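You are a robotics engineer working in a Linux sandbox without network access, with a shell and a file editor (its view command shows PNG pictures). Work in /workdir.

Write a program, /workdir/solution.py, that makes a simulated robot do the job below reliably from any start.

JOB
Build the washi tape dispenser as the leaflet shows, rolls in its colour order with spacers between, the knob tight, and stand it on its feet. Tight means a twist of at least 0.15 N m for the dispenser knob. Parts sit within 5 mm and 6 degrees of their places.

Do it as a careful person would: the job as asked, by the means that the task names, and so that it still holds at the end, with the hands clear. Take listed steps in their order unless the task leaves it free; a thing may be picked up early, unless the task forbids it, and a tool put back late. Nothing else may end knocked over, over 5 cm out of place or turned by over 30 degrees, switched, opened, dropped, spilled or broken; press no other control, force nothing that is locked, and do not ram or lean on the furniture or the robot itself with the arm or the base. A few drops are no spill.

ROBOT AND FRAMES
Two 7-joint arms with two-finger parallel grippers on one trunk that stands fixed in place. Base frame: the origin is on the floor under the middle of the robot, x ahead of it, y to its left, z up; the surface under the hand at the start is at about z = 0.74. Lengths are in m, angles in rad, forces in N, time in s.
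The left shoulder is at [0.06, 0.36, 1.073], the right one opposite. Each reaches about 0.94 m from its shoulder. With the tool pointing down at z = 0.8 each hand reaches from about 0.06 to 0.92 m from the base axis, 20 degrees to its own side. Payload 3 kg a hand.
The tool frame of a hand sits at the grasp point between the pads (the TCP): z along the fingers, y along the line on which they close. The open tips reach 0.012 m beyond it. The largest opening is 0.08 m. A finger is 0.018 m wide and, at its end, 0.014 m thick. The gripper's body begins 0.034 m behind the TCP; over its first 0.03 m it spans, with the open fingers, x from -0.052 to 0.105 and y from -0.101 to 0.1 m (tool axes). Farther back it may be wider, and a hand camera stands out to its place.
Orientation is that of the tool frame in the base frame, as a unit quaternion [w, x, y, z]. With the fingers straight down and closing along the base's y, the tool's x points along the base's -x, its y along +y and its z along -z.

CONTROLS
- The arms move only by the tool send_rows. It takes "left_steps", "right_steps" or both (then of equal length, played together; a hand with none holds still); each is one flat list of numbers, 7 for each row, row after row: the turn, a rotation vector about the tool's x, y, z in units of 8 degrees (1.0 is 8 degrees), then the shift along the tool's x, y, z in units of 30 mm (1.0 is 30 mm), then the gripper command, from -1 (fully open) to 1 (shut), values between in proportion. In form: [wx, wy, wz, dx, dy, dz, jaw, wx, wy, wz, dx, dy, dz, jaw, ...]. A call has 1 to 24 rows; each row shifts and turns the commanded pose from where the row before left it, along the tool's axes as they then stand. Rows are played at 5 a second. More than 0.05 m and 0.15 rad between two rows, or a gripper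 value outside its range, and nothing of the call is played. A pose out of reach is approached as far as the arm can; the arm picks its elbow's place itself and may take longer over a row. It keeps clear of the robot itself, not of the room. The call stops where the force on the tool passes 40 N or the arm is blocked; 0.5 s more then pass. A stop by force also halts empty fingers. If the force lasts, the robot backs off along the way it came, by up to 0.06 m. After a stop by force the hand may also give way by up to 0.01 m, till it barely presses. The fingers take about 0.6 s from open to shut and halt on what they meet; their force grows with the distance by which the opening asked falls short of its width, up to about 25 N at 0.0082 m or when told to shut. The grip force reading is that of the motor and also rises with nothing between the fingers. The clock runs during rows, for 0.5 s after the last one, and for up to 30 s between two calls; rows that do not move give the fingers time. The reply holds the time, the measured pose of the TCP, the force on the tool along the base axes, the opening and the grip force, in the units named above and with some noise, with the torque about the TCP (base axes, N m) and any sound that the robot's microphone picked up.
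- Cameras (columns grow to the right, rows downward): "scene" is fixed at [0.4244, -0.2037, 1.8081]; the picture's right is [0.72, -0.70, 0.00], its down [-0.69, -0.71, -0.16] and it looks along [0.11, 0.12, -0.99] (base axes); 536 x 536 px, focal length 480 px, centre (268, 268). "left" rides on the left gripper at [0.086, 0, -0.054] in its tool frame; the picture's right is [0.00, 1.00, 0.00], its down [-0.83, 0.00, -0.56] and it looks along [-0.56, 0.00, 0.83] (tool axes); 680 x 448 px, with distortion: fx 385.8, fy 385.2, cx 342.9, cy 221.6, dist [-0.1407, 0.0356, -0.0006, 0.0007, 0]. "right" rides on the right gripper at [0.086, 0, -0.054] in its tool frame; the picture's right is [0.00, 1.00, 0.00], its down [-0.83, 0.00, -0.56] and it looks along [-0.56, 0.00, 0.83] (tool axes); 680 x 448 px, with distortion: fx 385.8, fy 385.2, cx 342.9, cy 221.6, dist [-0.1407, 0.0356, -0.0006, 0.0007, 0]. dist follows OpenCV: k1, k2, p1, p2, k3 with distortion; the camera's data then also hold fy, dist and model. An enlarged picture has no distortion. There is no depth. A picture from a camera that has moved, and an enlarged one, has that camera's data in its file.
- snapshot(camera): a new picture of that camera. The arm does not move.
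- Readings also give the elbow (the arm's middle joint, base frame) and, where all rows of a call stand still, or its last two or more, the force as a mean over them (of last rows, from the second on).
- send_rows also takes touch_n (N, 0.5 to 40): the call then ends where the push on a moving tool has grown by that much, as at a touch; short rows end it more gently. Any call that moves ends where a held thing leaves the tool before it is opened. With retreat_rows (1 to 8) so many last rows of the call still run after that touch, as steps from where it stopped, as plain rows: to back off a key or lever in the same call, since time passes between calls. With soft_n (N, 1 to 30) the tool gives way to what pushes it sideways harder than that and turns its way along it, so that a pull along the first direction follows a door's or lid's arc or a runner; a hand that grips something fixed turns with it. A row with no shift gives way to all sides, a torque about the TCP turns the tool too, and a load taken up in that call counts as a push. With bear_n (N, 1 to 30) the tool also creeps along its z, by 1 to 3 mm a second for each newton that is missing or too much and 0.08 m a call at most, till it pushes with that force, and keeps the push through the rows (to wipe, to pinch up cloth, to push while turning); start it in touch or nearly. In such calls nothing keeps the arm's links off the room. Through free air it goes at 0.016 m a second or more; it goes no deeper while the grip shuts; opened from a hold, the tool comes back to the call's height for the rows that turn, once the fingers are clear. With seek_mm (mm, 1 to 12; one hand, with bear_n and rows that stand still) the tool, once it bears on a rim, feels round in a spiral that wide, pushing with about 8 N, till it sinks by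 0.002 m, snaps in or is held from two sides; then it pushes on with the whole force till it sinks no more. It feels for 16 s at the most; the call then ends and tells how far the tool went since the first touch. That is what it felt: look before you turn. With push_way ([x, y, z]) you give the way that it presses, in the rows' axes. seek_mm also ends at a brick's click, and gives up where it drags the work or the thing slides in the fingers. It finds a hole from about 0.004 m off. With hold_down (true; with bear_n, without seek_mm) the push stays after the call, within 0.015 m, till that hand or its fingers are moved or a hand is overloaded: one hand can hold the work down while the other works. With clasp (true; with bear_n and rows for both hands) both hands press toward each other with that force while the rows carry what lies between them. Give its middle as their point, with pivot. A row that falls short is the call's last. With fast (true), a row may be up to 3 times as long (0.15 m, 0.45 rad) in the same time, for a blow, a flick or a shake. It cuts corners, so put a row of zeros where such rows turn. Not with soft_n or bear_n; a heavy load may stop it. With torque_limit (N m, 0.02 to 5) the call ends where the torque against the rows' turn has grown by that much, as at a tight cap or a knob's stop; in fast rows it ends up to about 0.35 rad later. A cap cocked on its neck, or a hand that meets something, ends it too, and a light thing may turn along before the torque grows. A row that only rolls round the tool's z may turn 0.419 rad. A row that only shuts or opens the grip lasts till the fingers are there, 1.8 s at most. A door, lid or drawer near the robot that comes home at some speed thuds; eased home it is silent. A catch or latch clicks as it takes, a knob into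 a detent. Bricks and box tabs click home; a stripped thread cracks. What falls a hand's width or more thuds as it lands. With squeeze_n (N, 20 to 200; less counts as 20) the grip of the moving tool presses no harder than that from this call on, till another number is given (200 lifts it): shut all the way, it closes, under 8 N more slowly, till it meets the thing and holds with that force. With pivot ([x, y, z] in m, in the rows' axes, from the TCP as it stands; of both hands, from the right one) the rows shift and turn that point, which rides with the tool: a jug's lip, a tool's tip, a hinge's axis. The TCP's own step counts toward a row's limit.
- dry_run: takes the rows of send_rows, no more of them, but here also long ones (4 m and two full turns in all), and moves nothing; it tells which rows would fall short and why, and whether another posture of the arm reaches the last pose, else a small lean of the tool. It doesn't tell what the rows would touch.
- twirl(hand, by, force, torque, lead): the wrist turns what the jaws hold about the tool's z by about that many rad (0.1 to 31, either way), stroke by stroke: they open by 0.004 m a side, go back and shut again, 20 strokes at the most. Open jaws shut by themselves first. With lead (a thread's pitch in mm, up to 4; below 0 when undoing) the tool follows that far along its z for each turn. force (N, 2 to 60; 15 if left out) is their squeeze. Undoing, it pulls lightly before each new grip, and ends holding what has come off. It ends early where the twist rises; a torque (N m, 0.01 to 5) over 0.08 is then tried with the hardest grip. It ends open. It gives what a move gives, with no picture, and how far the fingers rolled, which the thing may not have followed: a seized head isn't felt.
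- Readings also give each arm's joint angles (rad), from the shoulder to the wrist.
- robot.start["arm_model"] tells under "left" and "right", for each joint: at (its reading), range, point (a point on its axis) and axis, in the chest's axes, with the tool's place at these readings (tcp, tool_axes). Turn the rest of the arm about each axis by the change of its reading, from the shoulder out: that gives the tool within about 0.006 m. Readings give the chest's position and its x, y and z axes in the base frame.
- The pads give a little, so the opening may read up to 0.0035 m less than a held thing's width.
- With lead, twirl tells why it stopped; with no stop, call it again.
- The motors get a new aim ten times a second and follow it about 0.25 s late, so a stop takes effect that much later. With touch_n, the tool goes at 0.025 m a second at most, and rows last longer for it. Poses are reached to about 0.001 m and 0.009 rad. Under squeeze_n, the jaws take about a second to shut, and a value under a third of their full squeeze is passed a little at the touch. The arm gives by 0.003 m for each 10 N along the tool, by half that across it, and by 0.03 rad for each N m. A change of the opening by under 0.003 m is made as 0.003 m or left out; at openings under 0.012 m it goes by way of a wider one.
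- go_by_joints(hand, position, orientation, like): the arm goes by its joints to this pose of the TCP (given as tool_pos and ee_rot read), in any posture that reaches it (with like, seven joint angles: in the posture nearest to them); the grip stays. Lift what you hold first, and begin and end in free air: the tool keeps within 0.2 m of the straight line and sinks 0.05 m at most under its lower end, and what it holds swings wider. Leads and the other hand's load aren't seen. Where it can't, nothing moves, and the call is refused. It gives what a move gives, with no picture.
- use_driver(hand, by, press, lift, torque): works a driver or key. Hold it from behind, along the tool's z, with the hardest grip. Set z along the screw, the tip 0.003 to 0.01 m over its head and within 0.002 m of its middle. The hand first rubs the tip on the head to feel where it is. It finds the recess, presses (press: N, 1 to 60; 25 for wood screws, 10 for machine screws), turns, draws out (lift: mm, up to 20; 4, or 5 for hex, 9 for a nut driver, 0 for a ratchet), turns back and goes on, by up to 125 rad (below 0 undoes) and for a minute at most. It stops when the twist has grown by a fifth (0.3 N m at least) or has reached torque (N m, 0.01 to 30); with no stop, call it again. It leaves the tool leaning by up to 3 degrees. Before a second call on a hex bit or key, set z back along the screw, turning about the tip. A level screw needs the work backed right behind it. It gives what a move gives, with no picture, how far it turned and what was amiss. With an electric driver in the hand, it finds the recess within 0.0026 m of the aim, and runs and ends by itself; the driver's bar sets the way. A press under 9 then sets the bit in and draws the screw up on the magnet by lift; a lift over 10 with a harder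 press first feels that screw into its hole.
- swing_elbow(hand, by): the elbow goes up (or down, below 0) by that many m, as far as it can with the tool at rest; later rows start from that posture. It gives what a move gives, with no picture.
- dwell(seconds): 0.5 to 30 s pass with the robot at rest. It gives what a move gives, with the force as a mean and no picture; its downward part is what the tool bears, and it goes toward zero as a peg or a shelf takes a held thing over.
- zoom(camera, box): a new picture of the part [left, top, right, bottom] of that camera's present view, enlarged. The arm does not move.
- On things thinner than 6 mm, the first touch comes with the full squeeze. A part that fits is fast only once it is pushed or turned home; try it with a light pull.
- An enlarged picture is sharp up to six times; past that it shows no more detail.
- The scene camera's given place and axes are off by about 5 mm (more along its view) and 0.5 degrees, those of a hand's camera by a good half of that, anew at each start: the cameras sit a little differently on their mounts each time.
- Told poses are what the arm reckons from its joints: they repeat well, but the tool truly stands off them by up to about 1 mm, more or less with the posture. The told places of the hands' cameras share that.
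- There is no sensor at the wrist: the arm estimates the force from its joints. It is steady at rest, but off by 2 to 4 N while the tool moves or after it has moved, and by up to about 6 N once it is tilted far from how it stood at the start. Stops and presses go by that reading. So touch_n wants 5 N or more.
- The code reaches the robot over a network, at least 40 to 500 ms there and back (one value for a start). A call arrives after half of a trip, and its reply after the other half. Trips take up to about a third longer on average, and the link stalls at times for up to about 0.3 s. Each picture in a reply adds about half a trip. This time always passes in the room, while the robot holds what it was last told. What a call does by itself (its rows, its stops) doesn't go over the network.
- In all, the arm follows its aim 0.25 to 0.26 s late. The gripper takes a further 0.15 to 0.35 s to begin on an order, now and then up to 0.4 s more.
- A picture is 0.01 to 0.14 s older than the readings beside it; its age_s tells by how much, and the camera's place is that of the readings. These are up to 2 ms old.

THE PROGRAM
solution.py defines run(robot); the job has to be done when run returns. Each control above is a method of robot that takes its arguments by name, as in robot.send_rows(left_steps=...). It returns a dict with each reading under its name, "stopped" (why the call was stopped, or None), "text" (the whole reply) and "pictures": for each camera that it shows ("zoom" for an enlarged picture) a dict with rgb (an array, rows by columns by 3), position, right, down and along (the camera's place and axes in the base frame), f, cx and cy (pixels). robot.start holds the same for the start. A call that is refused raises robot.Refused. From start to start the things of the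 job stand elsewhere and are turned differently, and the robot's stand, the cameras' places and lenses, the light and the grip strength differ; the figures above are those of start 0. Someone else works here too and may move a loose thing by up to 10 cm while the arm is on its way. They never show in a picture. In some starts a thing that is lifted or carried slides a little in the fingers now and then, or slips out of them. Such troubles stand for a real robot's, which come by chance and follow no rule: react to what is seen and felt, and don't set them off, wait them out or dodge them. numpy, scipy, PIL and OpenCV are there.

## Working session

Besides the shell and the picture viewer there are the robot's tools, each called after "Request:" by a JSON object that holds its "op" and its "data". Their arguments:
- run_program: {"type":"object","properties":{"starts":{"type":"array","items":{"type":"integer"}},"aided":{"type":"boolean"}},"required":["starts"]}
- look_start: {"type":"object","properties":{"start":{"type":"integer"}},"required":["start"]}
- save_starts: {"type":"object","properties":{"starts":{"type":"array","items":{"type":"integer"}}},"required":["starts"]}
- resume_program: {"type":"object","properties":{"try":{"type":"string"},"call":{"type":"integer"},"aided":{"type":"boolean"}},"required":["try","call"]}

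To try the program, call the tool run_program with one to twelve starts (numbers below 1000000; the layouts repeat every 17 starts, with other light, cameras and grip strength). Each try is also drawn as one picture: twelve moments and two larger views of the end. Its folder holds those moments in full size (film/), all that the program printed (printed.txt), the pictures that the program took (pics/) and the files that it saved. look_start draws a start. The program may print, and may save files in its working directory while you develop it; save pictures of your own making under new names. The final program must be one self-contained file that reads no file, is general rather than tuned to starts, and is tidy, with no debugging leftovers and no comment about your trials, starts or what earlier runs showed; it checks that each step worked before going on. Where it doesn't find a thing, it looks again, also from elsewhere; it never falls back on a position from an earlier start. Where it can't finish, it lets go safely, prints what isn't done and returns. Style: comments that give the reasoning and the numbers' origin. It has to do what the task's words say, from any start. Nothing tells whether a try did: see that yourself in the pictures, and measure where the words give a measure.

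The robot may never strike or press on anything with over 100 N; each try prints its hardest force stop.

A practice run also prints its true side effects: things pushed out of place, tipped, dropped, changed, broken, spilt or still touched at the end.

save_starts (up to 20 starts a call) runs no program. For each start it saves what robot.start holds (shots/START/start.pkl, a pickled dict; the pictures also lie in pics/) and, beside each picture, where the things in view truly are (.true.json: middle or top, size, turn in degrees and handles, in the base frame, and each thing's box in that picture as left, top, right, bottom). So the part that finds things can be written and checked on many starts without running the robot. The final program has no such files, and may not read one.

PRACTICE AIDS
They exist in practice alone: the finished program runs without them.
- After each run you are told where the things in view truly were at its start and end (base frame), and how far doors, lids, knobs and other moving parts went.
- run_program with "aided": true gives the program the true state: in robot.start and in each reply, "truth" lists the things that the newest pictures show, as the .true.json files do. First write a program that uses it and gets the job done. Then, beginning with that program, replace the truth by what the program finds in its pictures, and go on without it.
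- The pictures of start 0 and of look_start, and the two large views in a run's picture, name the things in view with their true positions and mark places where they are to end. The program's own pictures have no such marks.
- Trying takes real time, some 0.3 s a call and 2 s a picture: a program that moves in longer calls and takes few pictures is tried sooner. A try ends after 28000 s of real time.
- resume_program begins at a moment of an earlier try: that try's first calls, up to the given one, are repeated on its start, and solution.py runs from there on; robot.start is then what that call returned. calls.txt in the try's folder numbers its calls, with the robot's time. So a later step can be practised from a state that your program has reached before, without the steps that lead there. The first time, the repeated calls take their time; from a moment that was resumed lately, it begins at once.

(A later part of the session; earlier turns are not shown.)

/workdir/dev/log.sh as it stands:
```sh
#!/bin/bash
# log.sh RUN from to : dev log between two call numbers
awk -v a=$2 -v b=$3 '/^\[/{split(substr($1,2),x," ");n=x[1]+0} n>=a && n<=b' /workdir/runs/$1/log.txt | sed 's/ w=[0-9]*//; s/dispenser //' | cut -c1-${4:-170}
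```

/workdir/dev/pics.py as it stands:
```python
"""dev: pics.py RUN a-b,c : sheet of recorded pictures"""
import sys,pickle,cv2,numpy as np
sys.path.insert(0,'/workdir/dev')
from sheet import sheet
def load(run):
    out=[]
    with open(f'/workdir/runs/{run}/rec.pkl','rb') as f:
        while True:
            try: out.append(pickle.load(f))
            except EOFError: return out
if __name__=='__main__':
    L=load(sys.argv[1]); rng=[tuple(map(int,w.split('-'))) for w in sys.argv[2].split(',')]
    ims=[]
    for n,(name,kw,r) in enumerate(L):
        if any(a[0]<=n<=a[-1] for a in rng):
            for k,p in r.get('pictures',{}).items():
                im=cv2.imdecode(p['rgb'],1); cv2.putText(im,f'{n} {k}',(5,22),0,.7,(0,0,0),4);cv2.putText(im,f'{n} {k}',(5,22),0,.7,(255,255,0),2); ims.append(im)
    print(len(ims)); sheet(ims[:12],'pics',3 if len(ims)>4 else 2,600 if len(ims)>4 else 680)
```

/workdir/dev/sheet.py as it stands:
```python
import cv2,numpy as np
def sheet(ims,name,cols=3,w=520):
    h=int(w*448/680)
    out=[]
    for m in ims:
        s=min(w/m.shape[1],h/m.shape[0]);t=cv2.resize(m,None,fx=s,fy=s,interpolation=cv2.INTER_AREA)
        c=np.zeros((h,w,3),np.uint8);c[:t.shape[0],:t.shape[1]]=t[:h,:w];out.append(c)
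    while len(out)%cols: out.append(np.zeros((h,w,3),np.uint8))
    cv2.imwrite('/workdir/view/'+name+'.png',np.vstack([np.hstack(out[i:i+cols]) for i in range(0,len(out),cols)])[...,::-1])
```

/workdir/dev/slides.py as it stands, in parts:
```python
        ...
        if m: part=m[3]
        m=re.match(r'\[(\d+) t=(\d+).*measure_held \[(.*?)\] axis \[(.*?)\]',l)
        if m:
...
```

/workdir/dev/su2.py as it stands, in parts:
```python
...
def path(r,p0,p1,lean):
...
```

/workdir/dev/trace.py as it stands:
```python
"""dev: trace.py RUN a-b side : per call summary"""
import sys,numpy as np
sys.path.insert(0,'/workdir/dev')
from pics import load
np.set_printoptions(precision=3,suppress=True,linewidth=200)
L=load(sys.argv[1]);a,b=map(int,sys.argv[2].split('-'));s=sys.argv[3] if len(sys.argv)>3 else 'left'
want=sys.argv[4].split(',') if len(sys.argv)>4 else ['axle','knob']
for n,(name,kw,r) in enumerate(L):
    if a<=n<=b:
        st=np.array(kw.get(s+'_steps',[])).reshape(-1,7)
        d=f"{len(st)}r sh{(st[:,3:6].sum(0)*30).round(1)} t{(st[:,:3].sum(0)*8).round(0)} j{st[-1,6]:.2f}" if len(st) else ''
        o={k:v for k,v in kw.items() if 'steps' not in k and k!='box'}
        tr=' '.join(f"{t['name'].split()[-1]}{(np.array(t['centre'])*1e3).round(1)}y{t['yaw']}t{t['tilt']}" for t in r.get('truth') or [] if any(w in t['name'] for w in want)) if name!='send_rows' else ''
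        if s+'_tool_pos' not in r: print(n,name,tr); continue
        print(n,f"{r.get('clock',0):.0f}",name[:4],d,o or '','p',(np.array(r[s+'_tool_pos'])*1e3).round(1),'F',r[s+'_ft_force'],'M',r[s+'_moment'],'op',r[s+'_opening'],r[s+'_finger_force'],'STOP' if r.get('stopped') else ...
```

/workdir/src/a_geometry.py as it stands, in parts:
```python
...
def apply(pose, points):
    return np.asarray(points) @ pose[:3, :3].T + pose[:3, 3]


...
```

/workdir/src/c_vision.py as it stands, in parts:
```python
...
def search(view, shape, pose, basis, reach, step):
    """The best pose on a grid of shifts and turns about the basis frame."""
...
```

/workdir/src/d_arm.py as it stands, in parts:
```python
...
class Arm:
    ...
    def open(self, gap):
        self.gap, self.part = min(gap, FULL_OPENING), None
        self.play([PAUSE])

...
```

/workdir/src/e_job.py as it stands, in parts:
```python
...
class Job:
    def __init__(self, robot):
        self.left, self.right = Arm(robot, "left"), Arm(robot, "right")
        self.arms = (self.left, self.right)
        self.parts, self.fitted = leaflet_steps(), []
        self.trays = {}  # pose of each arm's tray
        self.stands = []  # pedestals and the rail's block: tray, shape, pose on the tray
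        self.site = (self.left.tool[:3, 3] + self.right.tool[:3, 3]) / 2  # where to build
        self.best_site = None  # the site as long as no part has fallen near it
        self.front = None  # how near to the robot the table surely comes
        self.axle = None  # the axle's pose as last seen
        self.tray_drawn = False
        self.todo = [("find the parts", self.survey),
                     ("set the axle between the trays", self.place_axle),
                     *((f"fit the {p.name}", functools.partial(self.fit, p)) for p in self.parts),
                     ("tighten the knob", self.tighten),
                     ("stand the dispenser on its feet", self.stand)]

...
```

```bash
cd /workdir; dev/log.sh 024_start112 226 278 200; python dev/trace.py 024_start112 236-278 left knob,axle | cut -c1-250; grep -h -B1 "is_seated knob" runs/023*/log.txt | head -0; for r in runs/023* runs/016* runs/024*; do grep "lower" $r/log.txt | tail -1 | sed 's/.*lower//' | tr '\n' ';'; done
```

```text
[226 t=448] lower left -0.2 F 1.2
      fit is_seated q=0.93 c=1.00 moved [ 0.8  0.6 -0.9]
[229 t=451] is_seated side True ======
[230 t=455] plan_grasp knob [832.3 205.1 744. ] yaw 0.0 tilt 0.0 left gap 0.0460 turn 0 (0, 0, 0) clear [18.3708 17.4535]
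      fit look_again q=0.97 c=1.00 moved [ 0.2 -0.5  0. ]
[235 t=466] close left True 0.0293 F 1.8
      fit measure_held q=0.96 c=1.00 moved [-3.6  0.7  3.2]
[237 t=470] measure_held [ 3.8 -1.2 -3.4] axis [-1.5 -0.1] true knob d=[-2.3  0.4  3.1] yaw -113.0 tilt 0
      fit see_axle q=0.89 c=0.93 moved [-2.2  1.3  2.4]
[237 t=470] see_axle True [675.8  -6.  740. ] yaw -1.7 tilt 0.0 true axle d=[-1.8  0.4  0. ] yaw -92.0 tilt 0
      fit close_up q=0.92 c=1.00 moved [ 1.  -1.3  0.2]
[238 t=470] close_up [676.8  -7.2 740.2] yaw -1.7 tilt 0.0
      fit measure_held q=0.90 c=1.00 moved [0.1 0.  0.2]
[240 t=474] measure_held [ 3.7 -1.2 -3.5] axis [-1.7 -0.2] true knob d=[-1.7  0.1  2.9] yaw -112.0 tilt 0
[243 t=478] correct err [-0.01  0.31  0.68]
   ! 244 ["stopped in row 6 (left hand): the force on the tool changed by as much as was asked; the commanded pose now lies on the row's line, as far along as the tool got"]
[244 t=480] lower left 6.4 F 1.3
Trying again to fit the knob: the knob missed the stud.
      fit measure_held q=0.82 c=1.00 moved [-0.6  0.2  0.8]
[247 t=483] measure_held [ 4.3 -1.3 -4.3] axis [-10.2   0.4] true knob d=[-2.1 -0.   2.9] yaw -110.0 tilt 8
      fit see_axle q=0.88 c=0.93 moved [ 0.3 -0.2  2.1]
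[247 t=483] see_axle True [676.1  -6.2 740. ] yaw -1.8 tilt 0.0 true axle d=[-1.4  0.2 -0. ] yaw -92.0 tilt 0
      fit close_up q=0.92 c=1.00 moved [ 1.4 -1.1  0.2]
[248 t=483] close_up [677.5  -7.2 740.2] yaw -1.8 tilt 0.0
      fit measure_held q=0.88 c=1.00 moved [ 0.4 -0.2 -0.1]
[250 t=487] measure_held [ 3.9 -1.2 -4.1] axis [-10.1   0.3] true knob d=[-1.9  0.4  2.5] yaw -111.0 tilt 0
[255 t=493] correct err [0.17 0.23 0.35]
   ! 256 ["stopped in row 6 (left hand): the force on the tool changed by as much as was asked; the commanded pose now lies on the row's line, as far along as the tool got"]
[256 t=495] lower left 8.0 F 0.6
Trying again to fit the knob: the knob missed the stud.
      fit measure_held q=0.69 c=1.00 moved [-0.1  0.  -0. ]
[259 t=498] measure_held [ 4.  -1.2 -4.1] axis [-10.2   0.4] true knob d=[-3.  -0.3  2.4] yaw -111.0 tilt 0
      fit see_axle q=0.93 c=1.00 moved [-0.4  0.3  2.6]
[259 t=498] see_axle True [675.8  -5.9 740. ] yaw -1.7 tilt 0.0 true axle d=[-1.8  0.5 -0. ] yaw -92.0 tilt 0
      fit close_up q=0.97 c=1.00 moved [ 1.4 -1.4  0.4]
[260 t=498] close_up [677.2  -7.3 740.4] yaw -1.7 tilt 0.0
      fit measure_held q=0.85 c=1.00 moved [ 0.2 -0.1 -0. ]
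[262 t=502] measure_held [ 3.8 -1.2 -4.1] axis [-10.1   0.4] true knob d=[-2.4  0.   3.4] yaw -110.0 tilt 0
[269 t=510] correct err [-0.53  0.02  0.19]
   ! 270 ["stopped in row 6 (left hand): the force on the tool changed by as much as was asked; the commanded pose now lies on the row's line, as far along as the tool got"]
[270 t=512] lower left 8.0 F -0.4
Trying again to fit the knob: the knob missed the stud.
      fit measure_held q=0.82 c=0.90 moved [-0.1  0.3 -2.1]
[273 t=516] measure_held [ 4.4 -1.  -2.1] axis [36.1 -7. ] true knob d=[-2.5  0.5  0.5] yaw -110.0 tilt 0
      fit see_axle q=0.93 c=1.00 moved [ 0.1 -0.1  2.7]
[273 t=516] see_axle True [675.8  -6.  740. ] yaw -1.7 tilt 0.0 true axle d=[-1.7  0.4  0. ] yaw -92.0 tilt 0
      fit close_up q=0.97 c=1.00 moved [ 1.5 -1.5  0.4]
[274 t=516] close_up [677.3  -7.5 740.4] yaw -1.7 tilt 0.0
   ! 275 ['left hand out of reach, approached as far as the arm can: row 5 (row 5: the arm is stretched; short by 0.006 m and 0.122 rad)']
      fit measure_held q=0.58 c=0.88 moved [ 1.9 -0.9 -0. ]
   ! 277 ['left hand out of reach, approached as far as the arm can: row 3 (row 3: the arm is stretched; short by 0.033 m and 0.07 rad)']
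Stopped: the arm was stopped on its way. Not done: fit the knob; tighten the knob; stand the on its feet.
   ! 278 ['left hand out of reach, approached as far as the arm can: row 1 (row 1: the arm is stretched; short by 0.03 m and 0.052 rad)']
end wall 19:56:31
236 470 send 16r sh[  40.5 -256.4 -167.7] t[ 0. -0. 19.] j1.00  p [704.6 -23.4 924.8] F [-0.3, -0.5, 1.0] M [0.09, 0.11, 0.1] op 0.0293 20.4  
237 snapshot axle[665.  -8. 808.]y-92.0t0 knob[703. -23. 919.]y-113.0t0
238 zoom axle[665.  -8. 808.]y-92.0t0 knob[703. -22. 919.]y-113.0t0
239 474 send 3r sh[28.8  0.9 34.8] t[ 0. -0.  0.] j1.00  p [681.1  -7.7 890.5] F [-0.4, -0.6, 1.0] M [-0.01, 0.04, 0.19] op 0.0293 20.9  
240 zoom axle[665.  -8. 808.]y-92.0t0 knob[679.  -7. 885.]y-112.0t0
241 476 send 1r sh[ 0.1 -0.   0.2] t[ 0. -0. -0.] j1.00  p [681.2  -7.6 890.5] F [-0.6, -0.5, 1.4] M [-0.03, 0.04, 0.2] op 0.0293 20.2  
242 477 send 1r sh[ 0.2 -0.5  0.5] t[0. 0. 0.] j1.00  p [681.2  -7.6 890.5] F [-0.6, -0.2, 2.9] M [-0.03, 0.05, 0.2] op 0.0293 20.7  
243 478 send 1r sh[ 0.1 -0.4  0.4] t[0. 0. 0.] j1.00  p [680.6  -7.8 890.4] F [0.0, -0.2, 2.4] M [-0.02, 0.03, 0.19] op 0.0293 20.7  
244 480 send 6r sh[0.2 0.  8. ] t[0. 0. 0.] j1.00 {'touch_n': 10.0} p [680.7  -8.8 888.8] F [0.2, -0.2, 1.3] M [0.03, 0.08, 0.18] op 0.029 19.8 STOP 
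245 482 send 3r sh[ -1.2  -0.1 -41.2] t[0. 0. 0.] j1.00  p [680.2  -8.  930.1] F [-1.1, 0.0, -1.1] M [0.15, -0.15, 0.11] op 0.029 20.2  
246 483 send 3r sh[-28.5   1.5   8.3] t[-0. -0. -0.] j1.00  p [706.2 -22.1 922.7] F [-2.2, -1.1, 0.9] M [0.14, -0.17, 0.18] op 0.029 20.8  
247 snapshot axle[665.  -8. 808.]y-92.0t0 knob[704. -21. 918.]y-110.0t8
248 zoom axle[665.  -8. 808.]y-92.0t0 knob[704. -21. 918.]y-110.0t8
249 487 send 3r sh[30.5 -0.4 30.6] t[-0. -9.  0.] j1.00  p [681.7  -7.4 890. ] F [-0.7, -1.3, 1.1] M [0.18, -0.13, 0.13] op 0.029 19.8  
250 zoom axle[665.  -8. 808.]y-92.0t0 knob[680.  -7. 885.]y-111.0t0
251 489 send 1r sh[ 0.4 -0.1 -0.2] t[ 0.  0. -0.] j1.00  p [681.7  -7.3 890. ] F [-0.3, -1.0, 1.8] M [0.17, -0.14, 0.14] op 0.029 20.3  
252 490 send 1r sh[ 0.1 -0.6  0.2] t[0. 0. 0.] j1.00  p [680.6  -8.1 890.2] F [-0.8, -1.6, 0.5] M [0.23, -0.15, 0.13] op 0.029 19.8  
253 491 send 1r sh[-0.2  0.2  0.3] t[0. 0. 0.] j1.00  p [681.5  -8.4 890.1] F [-1.4, -1.8, 1.8] M [0.24, -0.11, 0.17] op 0.029 19.7  
254 492 send 1r sh[0.3 0.1 0.1] t[0. 0. 0.] j1.00  p [681.4  -7.8 890.1] F [-0.4, -2.0, 2.6] M [0.16, -0.06, 0.14] op 0.029 20.3  
255 493 send 1r sh[ 0.1 -0.1  0.1] t[0. 0. 0.] j1.00  p [681.3  -7.8 890.1] F [-0.4, -2.0, 2.4] M [0.17, -0.05, 0.13] op 0.029 20.4  
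256 495 send 6r sh[ 1.4 -0.   7.9] t[0. 0. 0.] j1.00 {'touch_n': 10.0} p [681.5  -8.  890.1] F [-0.5, -1.2, 0.6] M [0.19, -0.06, 0.13] op 0.029 20.1 STOP 
257 497 send 3r sh[ -7.2   0.2 -40.3] t[0. 0. 0.] j1.00  p [681.1  -7.5 930.8] F [-1.1, 0.1, -0.5] M [0.07, 0.03, -0.01] op 0.029 20.0  
258 498 send 3r sh[-26.7   0.7  12.4] t[-0.  0. -0.] j1.00  p [705.8 -22.1 922.9] F [-0.4, -0.8, 1.7] M [0.28, -0.07, 0.26] op 0.029 19.5  
259 snapshot axle[665.  -8. 808.]y-92.0t0 knob[705. -21. 918.]y-111.0t0
260 zoom axle[665.  -8. 808.]y-92.0t0 knob[704. -21. 918.]y-111.0t0
261 502 send 3r sh[33.8 -0.8 27.3] t[-0. -0. -0.] j1.00  p [681.1  -7.7 891. ] F [-1.5, -0.8, 0.1] M [0.2, -0.17, 0.08] op 0.029 20.1  
262 zoom axle[665.  -8. 808.]y-92.0t0 knob[680.  -7. 885.]y-110.0t0
263 504 send 1r sh[ 0.2 -0.1 -0.1] t[ 0.  0. -0.] j1.00  p [681.1  -7.8 890.5] F [-1.7, -1.0, 0.1] M [0.2, -0.19, 0.1] op 0.029 19.8  
264 505 send 1r sh[ 0.2 -0.3  0.4] t[0. 0. 0.] j1.00  p [680.1  -8.  890. ] F [-1.0, -1.6, 0.8] M [0.27, -0.15, 0.1] op 0.029 20.1  
265 506 send 1r sh[-0.3  0.2  0.1] t[0. 0. 0.] j1.00  p [680.2  -8.  890. ] F [-1.3, -1.7, 0.2] M [0.27, -0.14, 0.11] op 0.029 20.3  
266 507 send 1r sh[-0.2  0.1  0.1] t[0. 0. 0.] j1.00  p [681.4  -7.7 889.9] F [-1.7, -1.3, 0.2] M [0.21, -0.11, 0.07] op 0.029 19.9  
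267 508 send 1r sh[ 0.1 -0.2 -0. ] t[0. 0. 0.] j1.00  p [681.3  -7.7 889.9] F [-1.5, -1.3, 0.0] M [0.24, -0.11, 0.06] op 0.029 20.0  
268 509 send 1r sh[ 0.1 -0.2 -0. ] t[0. 0. 0.] j1.00  p [680.1  -8.  890.1] F [-0.9, -0.7, 0.5] M [0.18, -0.01, 0.04] op 0.029 20.3  
269 510 send 1r sh[-0.2  0.1  0.1] t[0. 0. 0.] j1.00  p [680.2  -8.  890.1] F [-0.8, -0.7, 0.6] M [0.18, 0.01, 0.07] op 0.029 20.5  
270 512 send 6r sh[ 1.4 -0.1  7.9] t[0. 0. 0.] j1.00 {'touch_n': 10.0} p [681.4  -8.7 890.1] F [-0.2, -0.4, -0.4] M [0.11, 0.06, 0.01] op 0.029 20.0 STOP 
271 514 send 3r sh[ -7.1   0.3 -40. ] t[0. 0. 0.] j1.00  p [681.1  -8.1 930.5] F [-1.6, 0.2, -0.9] M [0.09, -0.11, -0.11] op 0.029 20.3  
272 516 send 3r sh[-26.    0.7  12.2] t[-0.  0. -0.] j1.00  p [705.2 -22.5 923.1] F [0.1, -0.5, 1.0] M [0.04, 0.03, 0.18] op 0.029 20.2  
273 snapshot axle[665.  -8. 808.]y-92.0t0 knob[704. -22. 918.]y-110.0t0
274 zoom axle[665.  -8. 808.]y-92.0t0 knob[704. -22. 918.]y-110.0t0
275 520 send 7r sh[17.9  1.9 38.4] t[ 8. 49. -0.] j1.00  p [692.1 -14.4 901.8] F [-1.0, -0.5, 1.1] M [0.09, -0.05, 0.17] op 0.029 19.9  
276 zoom axle[665.  -8. 808.]y-92.0t0 knob[689. -13. 898.]y-111.0t29
277 522 send 16r sh[-119.5  269.6   31.8] t[ 12.  19. -17.] j1.00  p [690.6 -12.8 930.5] F [-0.2, -0.9, -0.3] M [0.12, 0.05, 0.15] op 0.029 19.8  
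278 523 send 14r sh[-130.3  270.8   58.2] t[ 12.  19. -16.] j1.00  p [691.5 -10.7 929.9] F [-1.3, -1.4, 0.6] M [0.11, -0.06, 0.03] op 0.029 19.7  
 left 1.1 F 2.9; left 2.5 F 5.4; left 1.2 F 4.4; left 0.8 F 0.4; left 1.2 F 2.2; left 1.3 F 2.9; left 1.4 F 4.6; left 1.1 F 2.8; left 0.3 F -0.9; left 0.8 F 1.0; left -0.3 F -2.9; left 1.7 F 2.3; left -0.1 F 0.1; left 1.8 F 5.7; left 1.2 F 2.1; left 0.6 F 2.9; left 0.2 F 2.3; left 1.6 F 4.9; left 1.3 F 5.5; left 1.0 F 0.7; left 1.6 F -0.2; left 0.6 F 1.5; left 1.5 F 2.9; left 0.9 F 2.2; left 0.2 F 0.5; left 0.3 F 2.9; left 5.2 F -0.8; left 0.3 F 3.9; left 1.2 F 0.0; left 8.0 F -0.4;
```

```bash
cd /workdir; for r in 023_start112 024_start112 024_start107 023_start107; do echo == $r; grep -E "calibrate" runs/$r/log.txt | cut -c1-150; grep -E "measure_held " runs/$r/log.txt | grep -v "  fit" | sed 's/.*measure_held//; s/dispenser//' | cut -c1-110; done
```

```text
== 023_start112
[13 t=26 w=55] calibrate left n=34 res 0.121 mount [ 90.44   0.09 -57.45] [-1.6  8.  -5. ]
[28 t=55 w=115] calibrate right n=29 res 0.123 mount [ 85.82  -0.27 -52.13] [-0.3 -0.3 -2.6]
 [-0.  -0.6 -0.2] axis [-0.4 -0.3] 
 [-0.4 -0.1  0. ] axis [-0.4 -0. ] 
 [-0.8 -0.6  0.4] axis [-0.4  0.2] 
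 [-0.5 -0.  -0.8] axis [-0.5  0. ] 
 [ 0.4 -0.6  0.4] axis [-0.2 -0.2] 
 [ 0.7 -0.  -0.1] axis [-0.6 -0.1] 
 [-0.8 -0.5  0.7] axis [-0.3 -0.1] 
 [-0.6 -0.1 -0.1] axis [-0.7 -0. ] 
 [-0.7 -0.6 -0.3] axis [-0.2  0.2] 
 [ 0.3 -0.  -0.4] axis [-0.5 -0.2] 
 [-0.9 -0.6  1.3] axis [-0.3 -0.1] 
 [ 0.9 -0.6  0.6] axis [ 0.1 -0.1] 
 [ 1.1 -0.5  0.5] axis [ 0.1 -0.1] 
 [ 1.1 -0.5  0.4] axis [ 0.2 -0.1] 
 [-0.  -0.   0.1] axis [ 0.5 -0.1] 
 [ 0.1  0.  -0. ] axis [ 0.4 -0.3] 
 [ 0.6 -0.6  0.5] axis [-1.4  0.4] 
 [ 0.6 -0.6  0.4] axis [-1.4  0.3] 
== 024_start112
[13 t=26 w=54] calibrate left n=34 res 0.156 mount [ 92.17  -0.49 -60.76] [ 0.5  8.7 -2.2]
[28 t=54 w=114] calibrate right n=29 res 0.153 mount [ 85.19  -1.47 -51.56] [-1.3  2.7 -3.2]
 [ 1.5 -1.2 -2.8] axis [-0.5 -0.2] true pink washi roll d=[-1.5 -0.3  2.4] yaw -115.0 tilt 0
 [-0.7 -0.9  0.4] axis [-0.6 -0.1] true spacer disc d=[1.6 0.8 0.2] yaw -71.0 tilt 0
 [ 2.  -1.2 -2.6] axis [-0.4 -0.4] true orange washi roll d=[-1.6 -0.8  2.4] yaw -72.0 tilt 0
 [-0.3 -0.9 -0.3] axis [-0.4 -0.1] true spacer disc d=[ 1.4  1.  -0.5] yaw -52.0 tilt 0
 [ 2.2 -1.2 -2.5] axis [-0.2 -0.1] true yellow washi roll d=[-1.5 -0.4  2.8] yaw -79.0 tilt 0
 [-0.1 -0.9 -0.4] axis [-0.3 -0.5] true spacer disc d=[ 1.5  0.9 -0.6] yaw -25.0 tilt 0
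 [ 1.9 -1.2 -2.8] axis [-0.5 -0. ] true green washi roll d=[-0.9  0.3  2.4] yaw -77.0 tilt 0
 [-0.2 -0.8 -0. ] axis [-0.1 -0. ] true spacer disc d=[1.2 0.1 0. ] yaw -25.0 tilt 0
 [ 2.2 -1.1 -2.6] axis [-0.7 -0.4] true blue washi roll d=[-0.8 -0.3  2.5] yaw -72.0 tilt 0
 [-0.2 -0.9  0.1] axis [-0.4 -0.1] true spacer disc d=[ 1.2  0.1 -0.5] yaw -46.0 tilt 0
 [ 1.7 -1.2 -3.3] axis [-0.3 -0.2] true purple washi roll d=[-0.9 -0.4  2.9] yaw -114.0 tilt 0
 [ 2.3 -1.2 -3.1] axis [-0.4 -0.2] true tape rail d=[-0.2 -1.5  2.8] yaw -81.0 tilt 0
 [ 2.7 -1.2 -3.4] axis [-0.1 -0.2] true tape rail d=[-0.9 -1.2  2.8] yaw -81.0 tilt 0
 [ 2.7 -1.2 -3.4] axis [-0.2 -0.2] true tape rail d=[-1.4 -1.2  3.7] yaw -81.0 tilt 0
 [ 0.7 -0.8  0. ] axis [ 0.2 -0.2] true  side d=[ 4.4 -1.3 -0.3] yaw -92.0 tilt 0
 [ 0.7 -0.9 -0. ] axis [ 0.2 -0.3] true  side d=[ 4.4 -1.3 -0.8] yaw -92.0 tilt 0
 [ 3.8 -1.2 -3.4] axis [-1.5 -0.1] true  knob d=[-2.3  0.4  3.1] yaw -113.0 tilt 0
 [ 3.7 -1.2 -3.5] axis [-1.7 -0.2] true  knob d=[-1.7  0.1  2.9] yaw -112.0 tilt 0
 [ 4.3 -1.3 -4.3] axis [-10.2   0.4] true  knob d=[-2.1 -0.   2.9] yaw -110.0 tilt 8
 [ 3.9 -1.2 -4.1] axis [-10.1   0.3] true  knob d=[-1.9  0.4  2.5] yaw -111.0 tilt 0
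 [ 4.  -1.2 -4.1] axis [-10.2   0.4] true  knob d=[-3.  -0.3  2.4] yaw -111.0 tilt 0
 [ 3.8 -1.2 -4.1] axis [-10.1   0.4] true  knob d=[-2.4  0.   3.4] yaw -110.0 tilt 0
 [ 4.4 -1.  -2.1] axis [36.1 -7. ] true  knob d=[-2.5  0.5  0.5] yaw -110.0 tilt 0
== 024_start107
[13 t=21 w=45] calibrate left n=34 res 0.064 mount [ 88.04  -0.07 -59.29] [ 0.1 -2.6  4.1]
[28 t=43 w=96] calibrate right n=29 res 0.074 mount [ 86.66   0.78 -52.03] [2.8 1.8 0.3]
 [-0.  -0.1  0.2] axis [-0.5 -0.3] true pink washi roll d=[0.6 0.4 0.3] yaw -112.0 tilt 0
 [ 0.2 -0.1 -0.9] axis [-0.6  0. ] true spacer disc d=[-0.2  1.   0. ] yaw -54.0 tilt 0
 [-0.5 -0.1  0.3] axis [-0.4 -0.1] true orange washi roll d=[-0.2 -0.3 -0.6] yaw -79.0 tilt 0
 [ 0.1 -0.1 -0.5] axis [-0.7 -0.2] true spacer disc d=[-0.1  0.2  1.1] yaw -63.0 tilt 0
 [-0.7 -0.1 -0.4] axis [-0.3 -0.1] true yellow washi roll d=[-0.3 -0.1 -0.3] yaw -76.0 tilt 0
 [-0.  -0.1 -0.6] axis [-0.6  0. ] true spacer disc d=[ 0.2 -0.3  0.3] yaw -17.0 tilt 0
 [-0.8 -0.1 -0.2] axis [-0.3 -0.1] true green washi roll d=[ 0.  -0.5  0.7] yaw -54.0 tilt 0
 [ 0.4 -0.1 -0.9] axis [-0.4 -0.1] true spacer disc d=[0.  0.1 0.7] yaw -17.0 tilt 0
 [-0.9 -0.2  0.3] axis [-0.5  0.1] true blue washi roll d=[-0.   0.3  0.3] yaw -80.0 tilt 0
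 [ 0.6 -0.1 -0.3] axis [-0.5  0.2] true spacer disc d=[-0.3 -0.4  0.7] yaw 30.0 tilt 1
 [-0.8 -0.1  0.1] axis [-0.2 -0. ] true purple washi roll d=[ 0.1 -0.2 -0.8] yaw -112.0 tilt 0
 [-0.  -0.2  0.7] axis [-2.2 -0. ] true tape rail d=[-0.5  0.4  0.4] yaw -82.0 tilt 0
 [ 0.4 -0.1  0.4] axis [-2. -0.] true tape rail d=[0.3 0.1 0.2] yaw -82.0 tilt 0
 [ 0.3 -0.1  0.5] axis [-2. -0.] true tape rail d=[0.5 1.  1. ] yaw -82.0 tilt 0
 [-1.  -0.1  0.2] axis [0.4 0.7] true  side d=[ 3.6 -0.8  0.2] yaw -94.0 tilt 0
 [-1.  -0.1  0.2] axis [0.4 0.7] true  side d=[ 3.1 -0.2 -0.4] yaw -95.0 tilt 0
 [ 1.4 -0.1 -0.2] axis [-7.3  0. ] true  knob d=[-1.6  0.4  0.3] yaw -110.0 tilt 0
 [ 1.4 -0.1 -0.3] axis [-7.1 -0. ] true  knob d=[-1.   1.2  0.8] yaw -110.0 tilt 0
 [ 1.4 -0.2 -0.2] axis [-7.5 -0. ] true  knob d=[-1.6  1.1  0.1] yaw -110.0 tilt 0
 [ 1.5 -0.1 -3.8] axis [-8.9  0.2] true  knob d=[-1.1  1.3  0.3] yaw -107.0 tilt 1
 [ 1.9 -0.2 -7.6] axis [-10.    0.8] true  knob d=[-1.1  1.2  0.7] yaw -108.0 tilt 1
== 023_start107
[13 t=22 w=49] calibrate left n=34 res 0.065 mount [ 87.32   0.12 -58.77] [ 1.2 -2.6  6.2]
[28 t=44 w=102] calibrate right n=29 res 0.063 mount [ 86.64   0.8  -51.97] [2.8 2.1 0.4]
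 [-0.2 -0.   0.2] axis [-0.5 -0.2] 
 [ 0.2 -0.1 -0.2] axis [-0.6  0.1] 
 [-0.7 -0.  -0.2] axis [-0.6 -0.2] 
 [-0.5 -0.  -1.3] axis [-0.3 -0. ] 
 [ 0.2 -0.   1. ] axis [-0.4 -0.1] 
 [ 0.  -0.1 -0.4] axis [-0.5  0.3] 
 [-0.9 -0.1  1.2] axis [-0.5 -0.5] 
 [-0.6  0.  -0.4] axis [-0.4 -0.1] 
 [-1.2 -0.  -0.1] axis [-0.5 -0.1] 
 [ 0.9  0.  -0.8] axis [-0.4 -0.1] 
 [-1.1 -0.   0.8] axis [-0.3 -0.2] 
 [-1.4 -0.  -0.3] axis [-2.2 -0. ] 
 [-1.1 -0.  -0.5] axis [-2.1 -0.1] 
 [-1.  -0.  -0.5] axis [-2.  -0.1] 
 [-0.4 -0.1  0.2] axis [0.2 0.8] 
 [-0.5 -0.1  0.2] axis [0.3 0.8] 
 [ 0.8 -0.  -0.5] axis [-7.3 -0.2] 
 [ 0.9  0.1 -0.6] axis [-7.3 -0.4] 
```

```bash
cd /workdir; cat > dev/held.py <<'E'
"""dev: held.py PREFIX... : in-hand offsets (mm) by part kind, and calibration residuals"""
import glob,re,sys,numpy as np
np.set_printoptions(precision=1,suppress=True,sign=' ',floatmode='fixed')
for run in [r for p in sys.argv[1:] for r in sorted(glob.glob(f'/workdir/runs/{p}*'))]:
    name=None; out={}; cal=[]; low={}
    for l in open(run+'/log.txt'):
        m=re.search(r'plan_grasp (\w+) (\w+)?',l)
        if m: name='roll' if m.group(2)=='roll' else m.group(1)
        m=re.search(r'\] measure_held \[(.*?)\]',l)
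        if m: out.setdefault(name,[]).append([float(x) for x in m.group(1).split()])
        m=re.search(r'calibrate \w+ n=\d+ res (\S+)',l)
        if m: cal.append(m.group(1))
        m=re.search(r'lower left (\S+)',l)
        if m and name in('rail','side','knob'): low.setdefault(name,[]).append(m.group(1))
    print(run[14:],*cal,*(f"{k[:4]}{np.median(out[k],0)}" for k in ('roll','rail','knob','spacer','side') if k in out),*(','.join(v) for v in low.values()))
E
python dev/held.py 023 024
```

```text
023_start101 0.125 0.073 roll[-0.5  0.5  0.3] rail[ 0.2  0.5  0.0] knob[ 0.5  0.5 -0.1] spac[ 0.2 -0.2 -0.2] side[ 4.0 -0.1  1.4] 0.1 -0.3 1.1
023_start102 0.144 0.121 roll[-0.5  0.9  1.1] rail[-0.5  0.9  1.4] knob[-0.4  1.0  3.9] spac[-0.4  0.6  1.0] side[ 2.8  0.8  3.2] -0.3 1.4 2.5
023_start103 0.081 0.057 roll[-0.5 -0.7  0.6] rail[-0.8 -0.7  0.1] knob[ 0.5 -0.8 -0.4] spac[-0.2  0.0 -0.1] side[ 5.3  0.1  2.6] 0.5 1.5 1.2
023_start104 0.105 0.140 roll[-0.9  0.6  1.8] rail[-2.1  0.6  1.6] knob[ 0.0  0.6  1.4] spac[ 1.0 -0.6 -0.9] side[ 0.1 -0.7  0.3] -0.2 0.7 0.8
023_start105 0.091 0.101 roll[-0.5  0.3  0.6] rail[-0.2  0.3  0.1] knob[ 0.5  0.3 -0.2] spac[ 0.4 -0.2 -0.1] side[-0.2 -0.2  0.4] 0.2 0.3 1.2
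023_start106 0.106 0.147 roll[-0.8  0.6  1.2] rail[-1.0  0.7  1.1] knob[ 0.2  0.6  0.3] spac[ 0.2  0.5 -0.2] side[-0.2  0.5  0.6] 0.4 1.0 1.3
023_start107 0.065 0.063 roll[-0.8  0.0  0.5] rail[-1.1  0.0 -0.5] knob[ 0.9  0.1 -0.6] spac[ 0.0  0.0 -0.4] side[-0.5 -0.1  0.2] 0.4 0.0 1.4
023_start108 0.135 0.084 roll[-0.6 -1.1  0.5] rail[-1.1 -1.1  0.5] knob[-0.2 -1.1  0.6] spac[-1.1 -0.5  1.3] side[ 3.9 -0.5  4.0] 0.3 1.0 1.1
023_start109 0.114 0.101 roll[-1.4  0.2  1.4] rail[-1.3  0.2  1.6] knob[-0.8  0.3  1.1] spac[-0.6  0.5  0.4] side[ 4.9  0.6  3.6] 0.7 -0.2 0.3
023_start110 0.140 0.064 roll[-0.8 -0.2  0.8] rail[-0.6 -0.2  1.2] knob[ 0.5 -0.2 -0.1] spac[-0.2  0.4 -0.2] side[-0.5  0.4  1.1] -0.6 1.0 0.8
023_start111 0.079 0.089 roll[-1.1  0.2  0.8] rail[-1.7  0.3  1.1] knob[-0.6  0.2 -0.2] spac[-0.5  0.2  0.2] side[-0.7  0.2  1.0] -0.7 0.2 -0.3
023_start112 0.121 0.123 roll[-0.8 -0.6  0.4] rail[ 1.1 -0.5  0.5] knob[ 0.6 -0.6  0.5] spac[-0.4  0.0 -0.1] side[ 0.1  0.0  0.1] 1.0 0.1 1.7
024_start101 0.148 0.080 roll[-0.5  0.3  1.2] rail[-0.9  0.3  1.7] knob[ 0.3  0.3  0.8] spac[ 0.2  0.1 -0.8] side[ 2.0  0.3  1.1] 0.4 0.8 0.2
024_start104 0.087 0.078 roll[-1.1  0.5  1.1] rail[-1.3  0.5  1.5] knob[ 0.5  0.6 -0.7] spac[ 0.0  0.1 -0.2] side[-0.7  0.0  0.0] -0.3 -0.3 0.3
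024_start107 0.064 0.074 roll[-0.8 -0.1  0.2] rail[ 0.3 -0.1  0.5] knob[ 1.4 -0.1 -0.3] spac[ 0.2 -0.1 -0.6] side[-1.0 -0.1  0.2] 0.1 0.4 5.2
024_start108 0.151 0.105 roll[-0.2 -1.8 -0.1] rail[-0.1 -1.8  1.0] knob[ 0.0 -1.6  0.2] spac[ 0.1 -0.1 -0.7] side[-0.4 -0.1  0.3] 0.2 0.4 0.3
024_start110 0.088 0.058 roll[-0.6 -0.4  0.3] rail[ 0.0 -0.4  0.0] knob[ 0.0 -0.2 -0.2] spac[ 0.2  0.0 -1.1] side[-0.3  0.0 -0.5] 0.3 0.8 1.2
024_start112 0.156 0.153 roll[ 1.9 -1.2 -2.7] rail[ 2.7 -1.2 -3.4] knob[ 3.9 -1.2 -4.1] spac[-0.2 -0.9  0.0] side[ 0.7 -0.9  0.0] 1.4 -0.2 6.4,8.0,8.0
```

```bash
cd /workdir; for r in 023_start112 024_start112 024_start107; do echo == $r; python - $r <<'E'
import sys,numpy as np
sys.path.insert(0,'/workdir/dev')
from pics import load
from scipy.spatial.transform import Rotation as R
np.set_printoptions(precision=2,suppress=True)
L=load(sys.argv[1])
for n in range(1,15):
    name,kw,r=L[n]
    if r['pictures']:
        p=list(r['pictures'].values())[0]; a=L[n-1][2]
        print(n,name,{k:v for k,v in r.items() if k not in('pictures','text','truth')}.keys() if n<3 else '',p.get('age_s'),'prev clock',a.get('clock'),'next',L[n+1][2].get('clock'),a['left_tool_pos'],p['position'], 'd', (np.array(p['position'])-a['left_tool_pos']-R.from_quat(np.roll(a['left_ee_rot'],-1)).apply([0.086,0,-.054]))*1e3)
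E
done
```

```text
== 023_start112
3 snapshot  0.047 prev clock 6.2 next 9.9 [0.6259, 0.2545, 1.0202] [0.54 0.25 1.07] d [-0.5   0.08  0.3 ]
5 snapshot  0.044 prev clock 9.9 next 13.7 [0.687, 0.1759, 0.9443] [0.66 0.09 1.  ] d [-0.5  -0.19  0.54]
7 snapshot  0.021 prev clock 13.7 next 17.1 [0.6402, 0.1735, 0.9316] [0.56 0.14 0.98] d [-0.28 -0.54  0.61]
9 snapshot  0.05 prev clock 17.1 next 20.8 [0.67, 0.3543, 0.9306] [0.6  0.41 0.98] d [-0.2  -0.47  0.39]
11 snapshot  0.044 prev clock 20.8 next 25.5 [0.7149, 0.3359, 0.9437] [0.71 0.42 1.  ] d [-0.24 -0.03  1.46]
13 snapshot  0.028 prev clock 25.5 next 30.0 [0.6861, 0.2569, 0.8466] [0.6  0.26 0.9 ] d [-0.99 -0.82 -0.53]
== 024_start112
3 snapshot  0.037 prev clock 6.0 next 9.7 [0.6264, 0.2545, 1.0206] [0.54 0.25 1.07] d [-0.3   0.48 -0.4 ]
5 snapshot  0.047 prev clock 9.7 next 13.5 [0.6868, 0.1758, 0.9437] [0.66 0.09 1.  ] d [ 0.05 -0.27  1.4 ]
7 snapshot  0.037 prev clock 13.5 next 17.0 [0.6406, 0.1742, 0.931] [0.56 0.15 0.98] d [-0.33 -0.76  0.99]
9 snapshot  0.05 prev clock 17.0 next 20.7 [0.6709, 0.3534, 0.9314] [0.6  0.41 0.98] d [-0.64  0.28  0.43]
11 snapshot  0.05 prev clock 20.7 next 25.5 [0.7158, 0.335, 0.9444] [0.71 0.42 1.  ] d [-0.57  0.41  0.51]
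13 snapshot  0.021 prev clock 25.5 next 29.7 [0.6863, 0.2566, 0.8465] [0.6  0.26 0.9 ] d [-0.1  -0.29  0.4 ]
== 024_start107
3 snapshot  0.041 prev clock 5.6 next 8.3 [0.6357, 0.2283, 1.0202] [0.55 0.23 1.08] d [-0.02 -0.39  0.66]
5 snapshot  0.051 prev clock 8.3 next 11.2 [0.6963, 0.1491, 0.9443] [0.67 0.07 1.  ] d [ 0.42 -0.36  0.66]
7 snapshot  0.047 prev clock 11.2 next 13.9 [0.6484, 0.1493, 0.9311] [0.56 0.12 0.98] d [-0.21 -0.35  0.83]
9 snapshot  0.043 prev clock 13.9 next 16.8 [0.6843, 0.3282, 0.9299] [0.62 0.38 0.98] d [ 0.2  -0.18  1.07]
11 snapshot  0.052 prev clock 16.8 next 20.8 [0.7286, 0.31, 0.9441] [0.73 0.4  1.  ] d [ 0.   -0.22  1.06]
13 snapshot  0.034 prev clock 20.8 next 24.0 [0.697, 0.2299, 0.8456] [0.61 0.23 0.9 ] d [-0.19 -0.52  0.67]
```

```bash
cd /workdir; python - <<'E'
import sys,numpy as np,glob
sys.path.insert(0,'/workdir/dev')
from pics import load
from scipy.spatial.transform import Rotation as R
np.set_printoptions(precision=2,suppress=True,linewidth=200)
L=load('024_start112')
print({k:v for k,v in L[3][2].items() if k not in ('pictures','truth')})
print({k:v for k,v in L[3][2]['pictures']['left'].items() if k!='rgb'})
print(L[2][2]['text'])
print({k:v for k,v in L[0][2]['pictures']['left'].items() if k!='rgb'}, L[0][2]['left_tool_pos'])
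for run in ('024_start112','024_start107','023_start102'):
  L=load(run); print(run); D=[];A=[]
  for n in range(1,len(L)):
    name,kw,r=L[n]
    if r['pictures'] and kw.get('camera')=='left' and L[n-1][0]=='send_rows':
        p=list(r['pictures'].values())[0]; a=L[n-1][2]
        Rt=R.from_quat(np.roll(a['left_ee_rot'],-1))
        D.append(Rt.inv().apply(np.array(p['position'])-a['left_tool_pos'])*1e3)
        A.append(Rt.inv()*R.from_matrix(np.array([p['right'],p['down'],p['along']]).T))
  D=np.array(D); print(D.mean(0),D.std(0),len(D)); A=np.array([(a*A[0].inv()).as_rotvec() for a in A])*1e3; print('mrad',A.std(0))
E
```

```text
{'stopped': None, 'text': 'taken', 'taken': ''}
{'position': array([0.54, 0.25, 1.07]), 'right': array([ 0.,  1., -0.]), 'down': array([0.83, 0.  , 0.56]), 'along': array([ 0.56, -0.  , -0.83]), 'f': 385.8, 'cx': 342.9, 'cy': 221.6, 'fy': 385.2, 'dist': array([-0.14,  0.04, -0.  ,  0.  ,  0.  ]), 'model': 'radial', 'age_s': 0.037}
clock: 6.0
left_tool_pos: [0.6264, 0.2545, 1.0206]
left_ee_rot: [0.0, -0.001, 1.0, 0.001]
left_ft_force: [0.6, -1.0, 1.9]
left_moment: [0.22, 0.08, 0.2]
left_opening: 0.08
left_finger_force: 0.1
left_joint angles: [0.091, 0.134, 0.096, 2.033, -0.017, 0.974, 0.197]
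left_elbow: [0.1831, 0.3408, 1.375]
right_tool_pos: [0.6682, -0.3536, 0.9502]
right_ee_rot: [-0.002, -0.004, 1.0, 0.0]
right_ft_force: [0.1, 0.0, 0.0]
right_moment: [0.06, -0.01, -0.05]
right_opening: 0.08
right_finger_force: 0.1
right_joint angles: [0.07, 0.319, -0.063, 1.967, 0.026, 0.859, -0.016]
right_elbow: [0.2369, -0.3528, 1.3468]
left joints allow a turn about the tool's z of: [3.84, -1.92]
chest position: [-0.0004, -0.0, 1.073]
chest axes: [[1.0, -0.0001, 0.0003], [0.0001, 1.0, 0.0], [-0.0003, 0.0, 1.0]]
{'position': array([0.49, 0.32, 1.13]), 'right': array([-0.,  1., -0.]), 'down': array([0.83, 0.  , 0.56]), 'along': array([ 0.56, -0.  , -0.83]), 'f': 385.8, 'cx': 342.9, 'cy': 221.6, 'fy': 385.2, 'dist': array([-0.14,  0.04, -0.  ,  0.  ,  0.  ]), 'model': 'radial', 'age_s': 0.02} [0.5738, 0.321, 1.0779]
024_start112
[ 86.13  -0.21 -54.7 ] [0.34 0.27 0.41] 40
mrad [1.12 1.43 1.27]
024_start107
[ 85.84  -0.25 -54.84] [0.22 0.24 0.26] 40
mrad [0.9  0.99 0.93]
023_start102
[ 86.24   0.33 -54.86] [0.3  0.42 0.36] 48
mrad [1.53 1.06 1.02]
```

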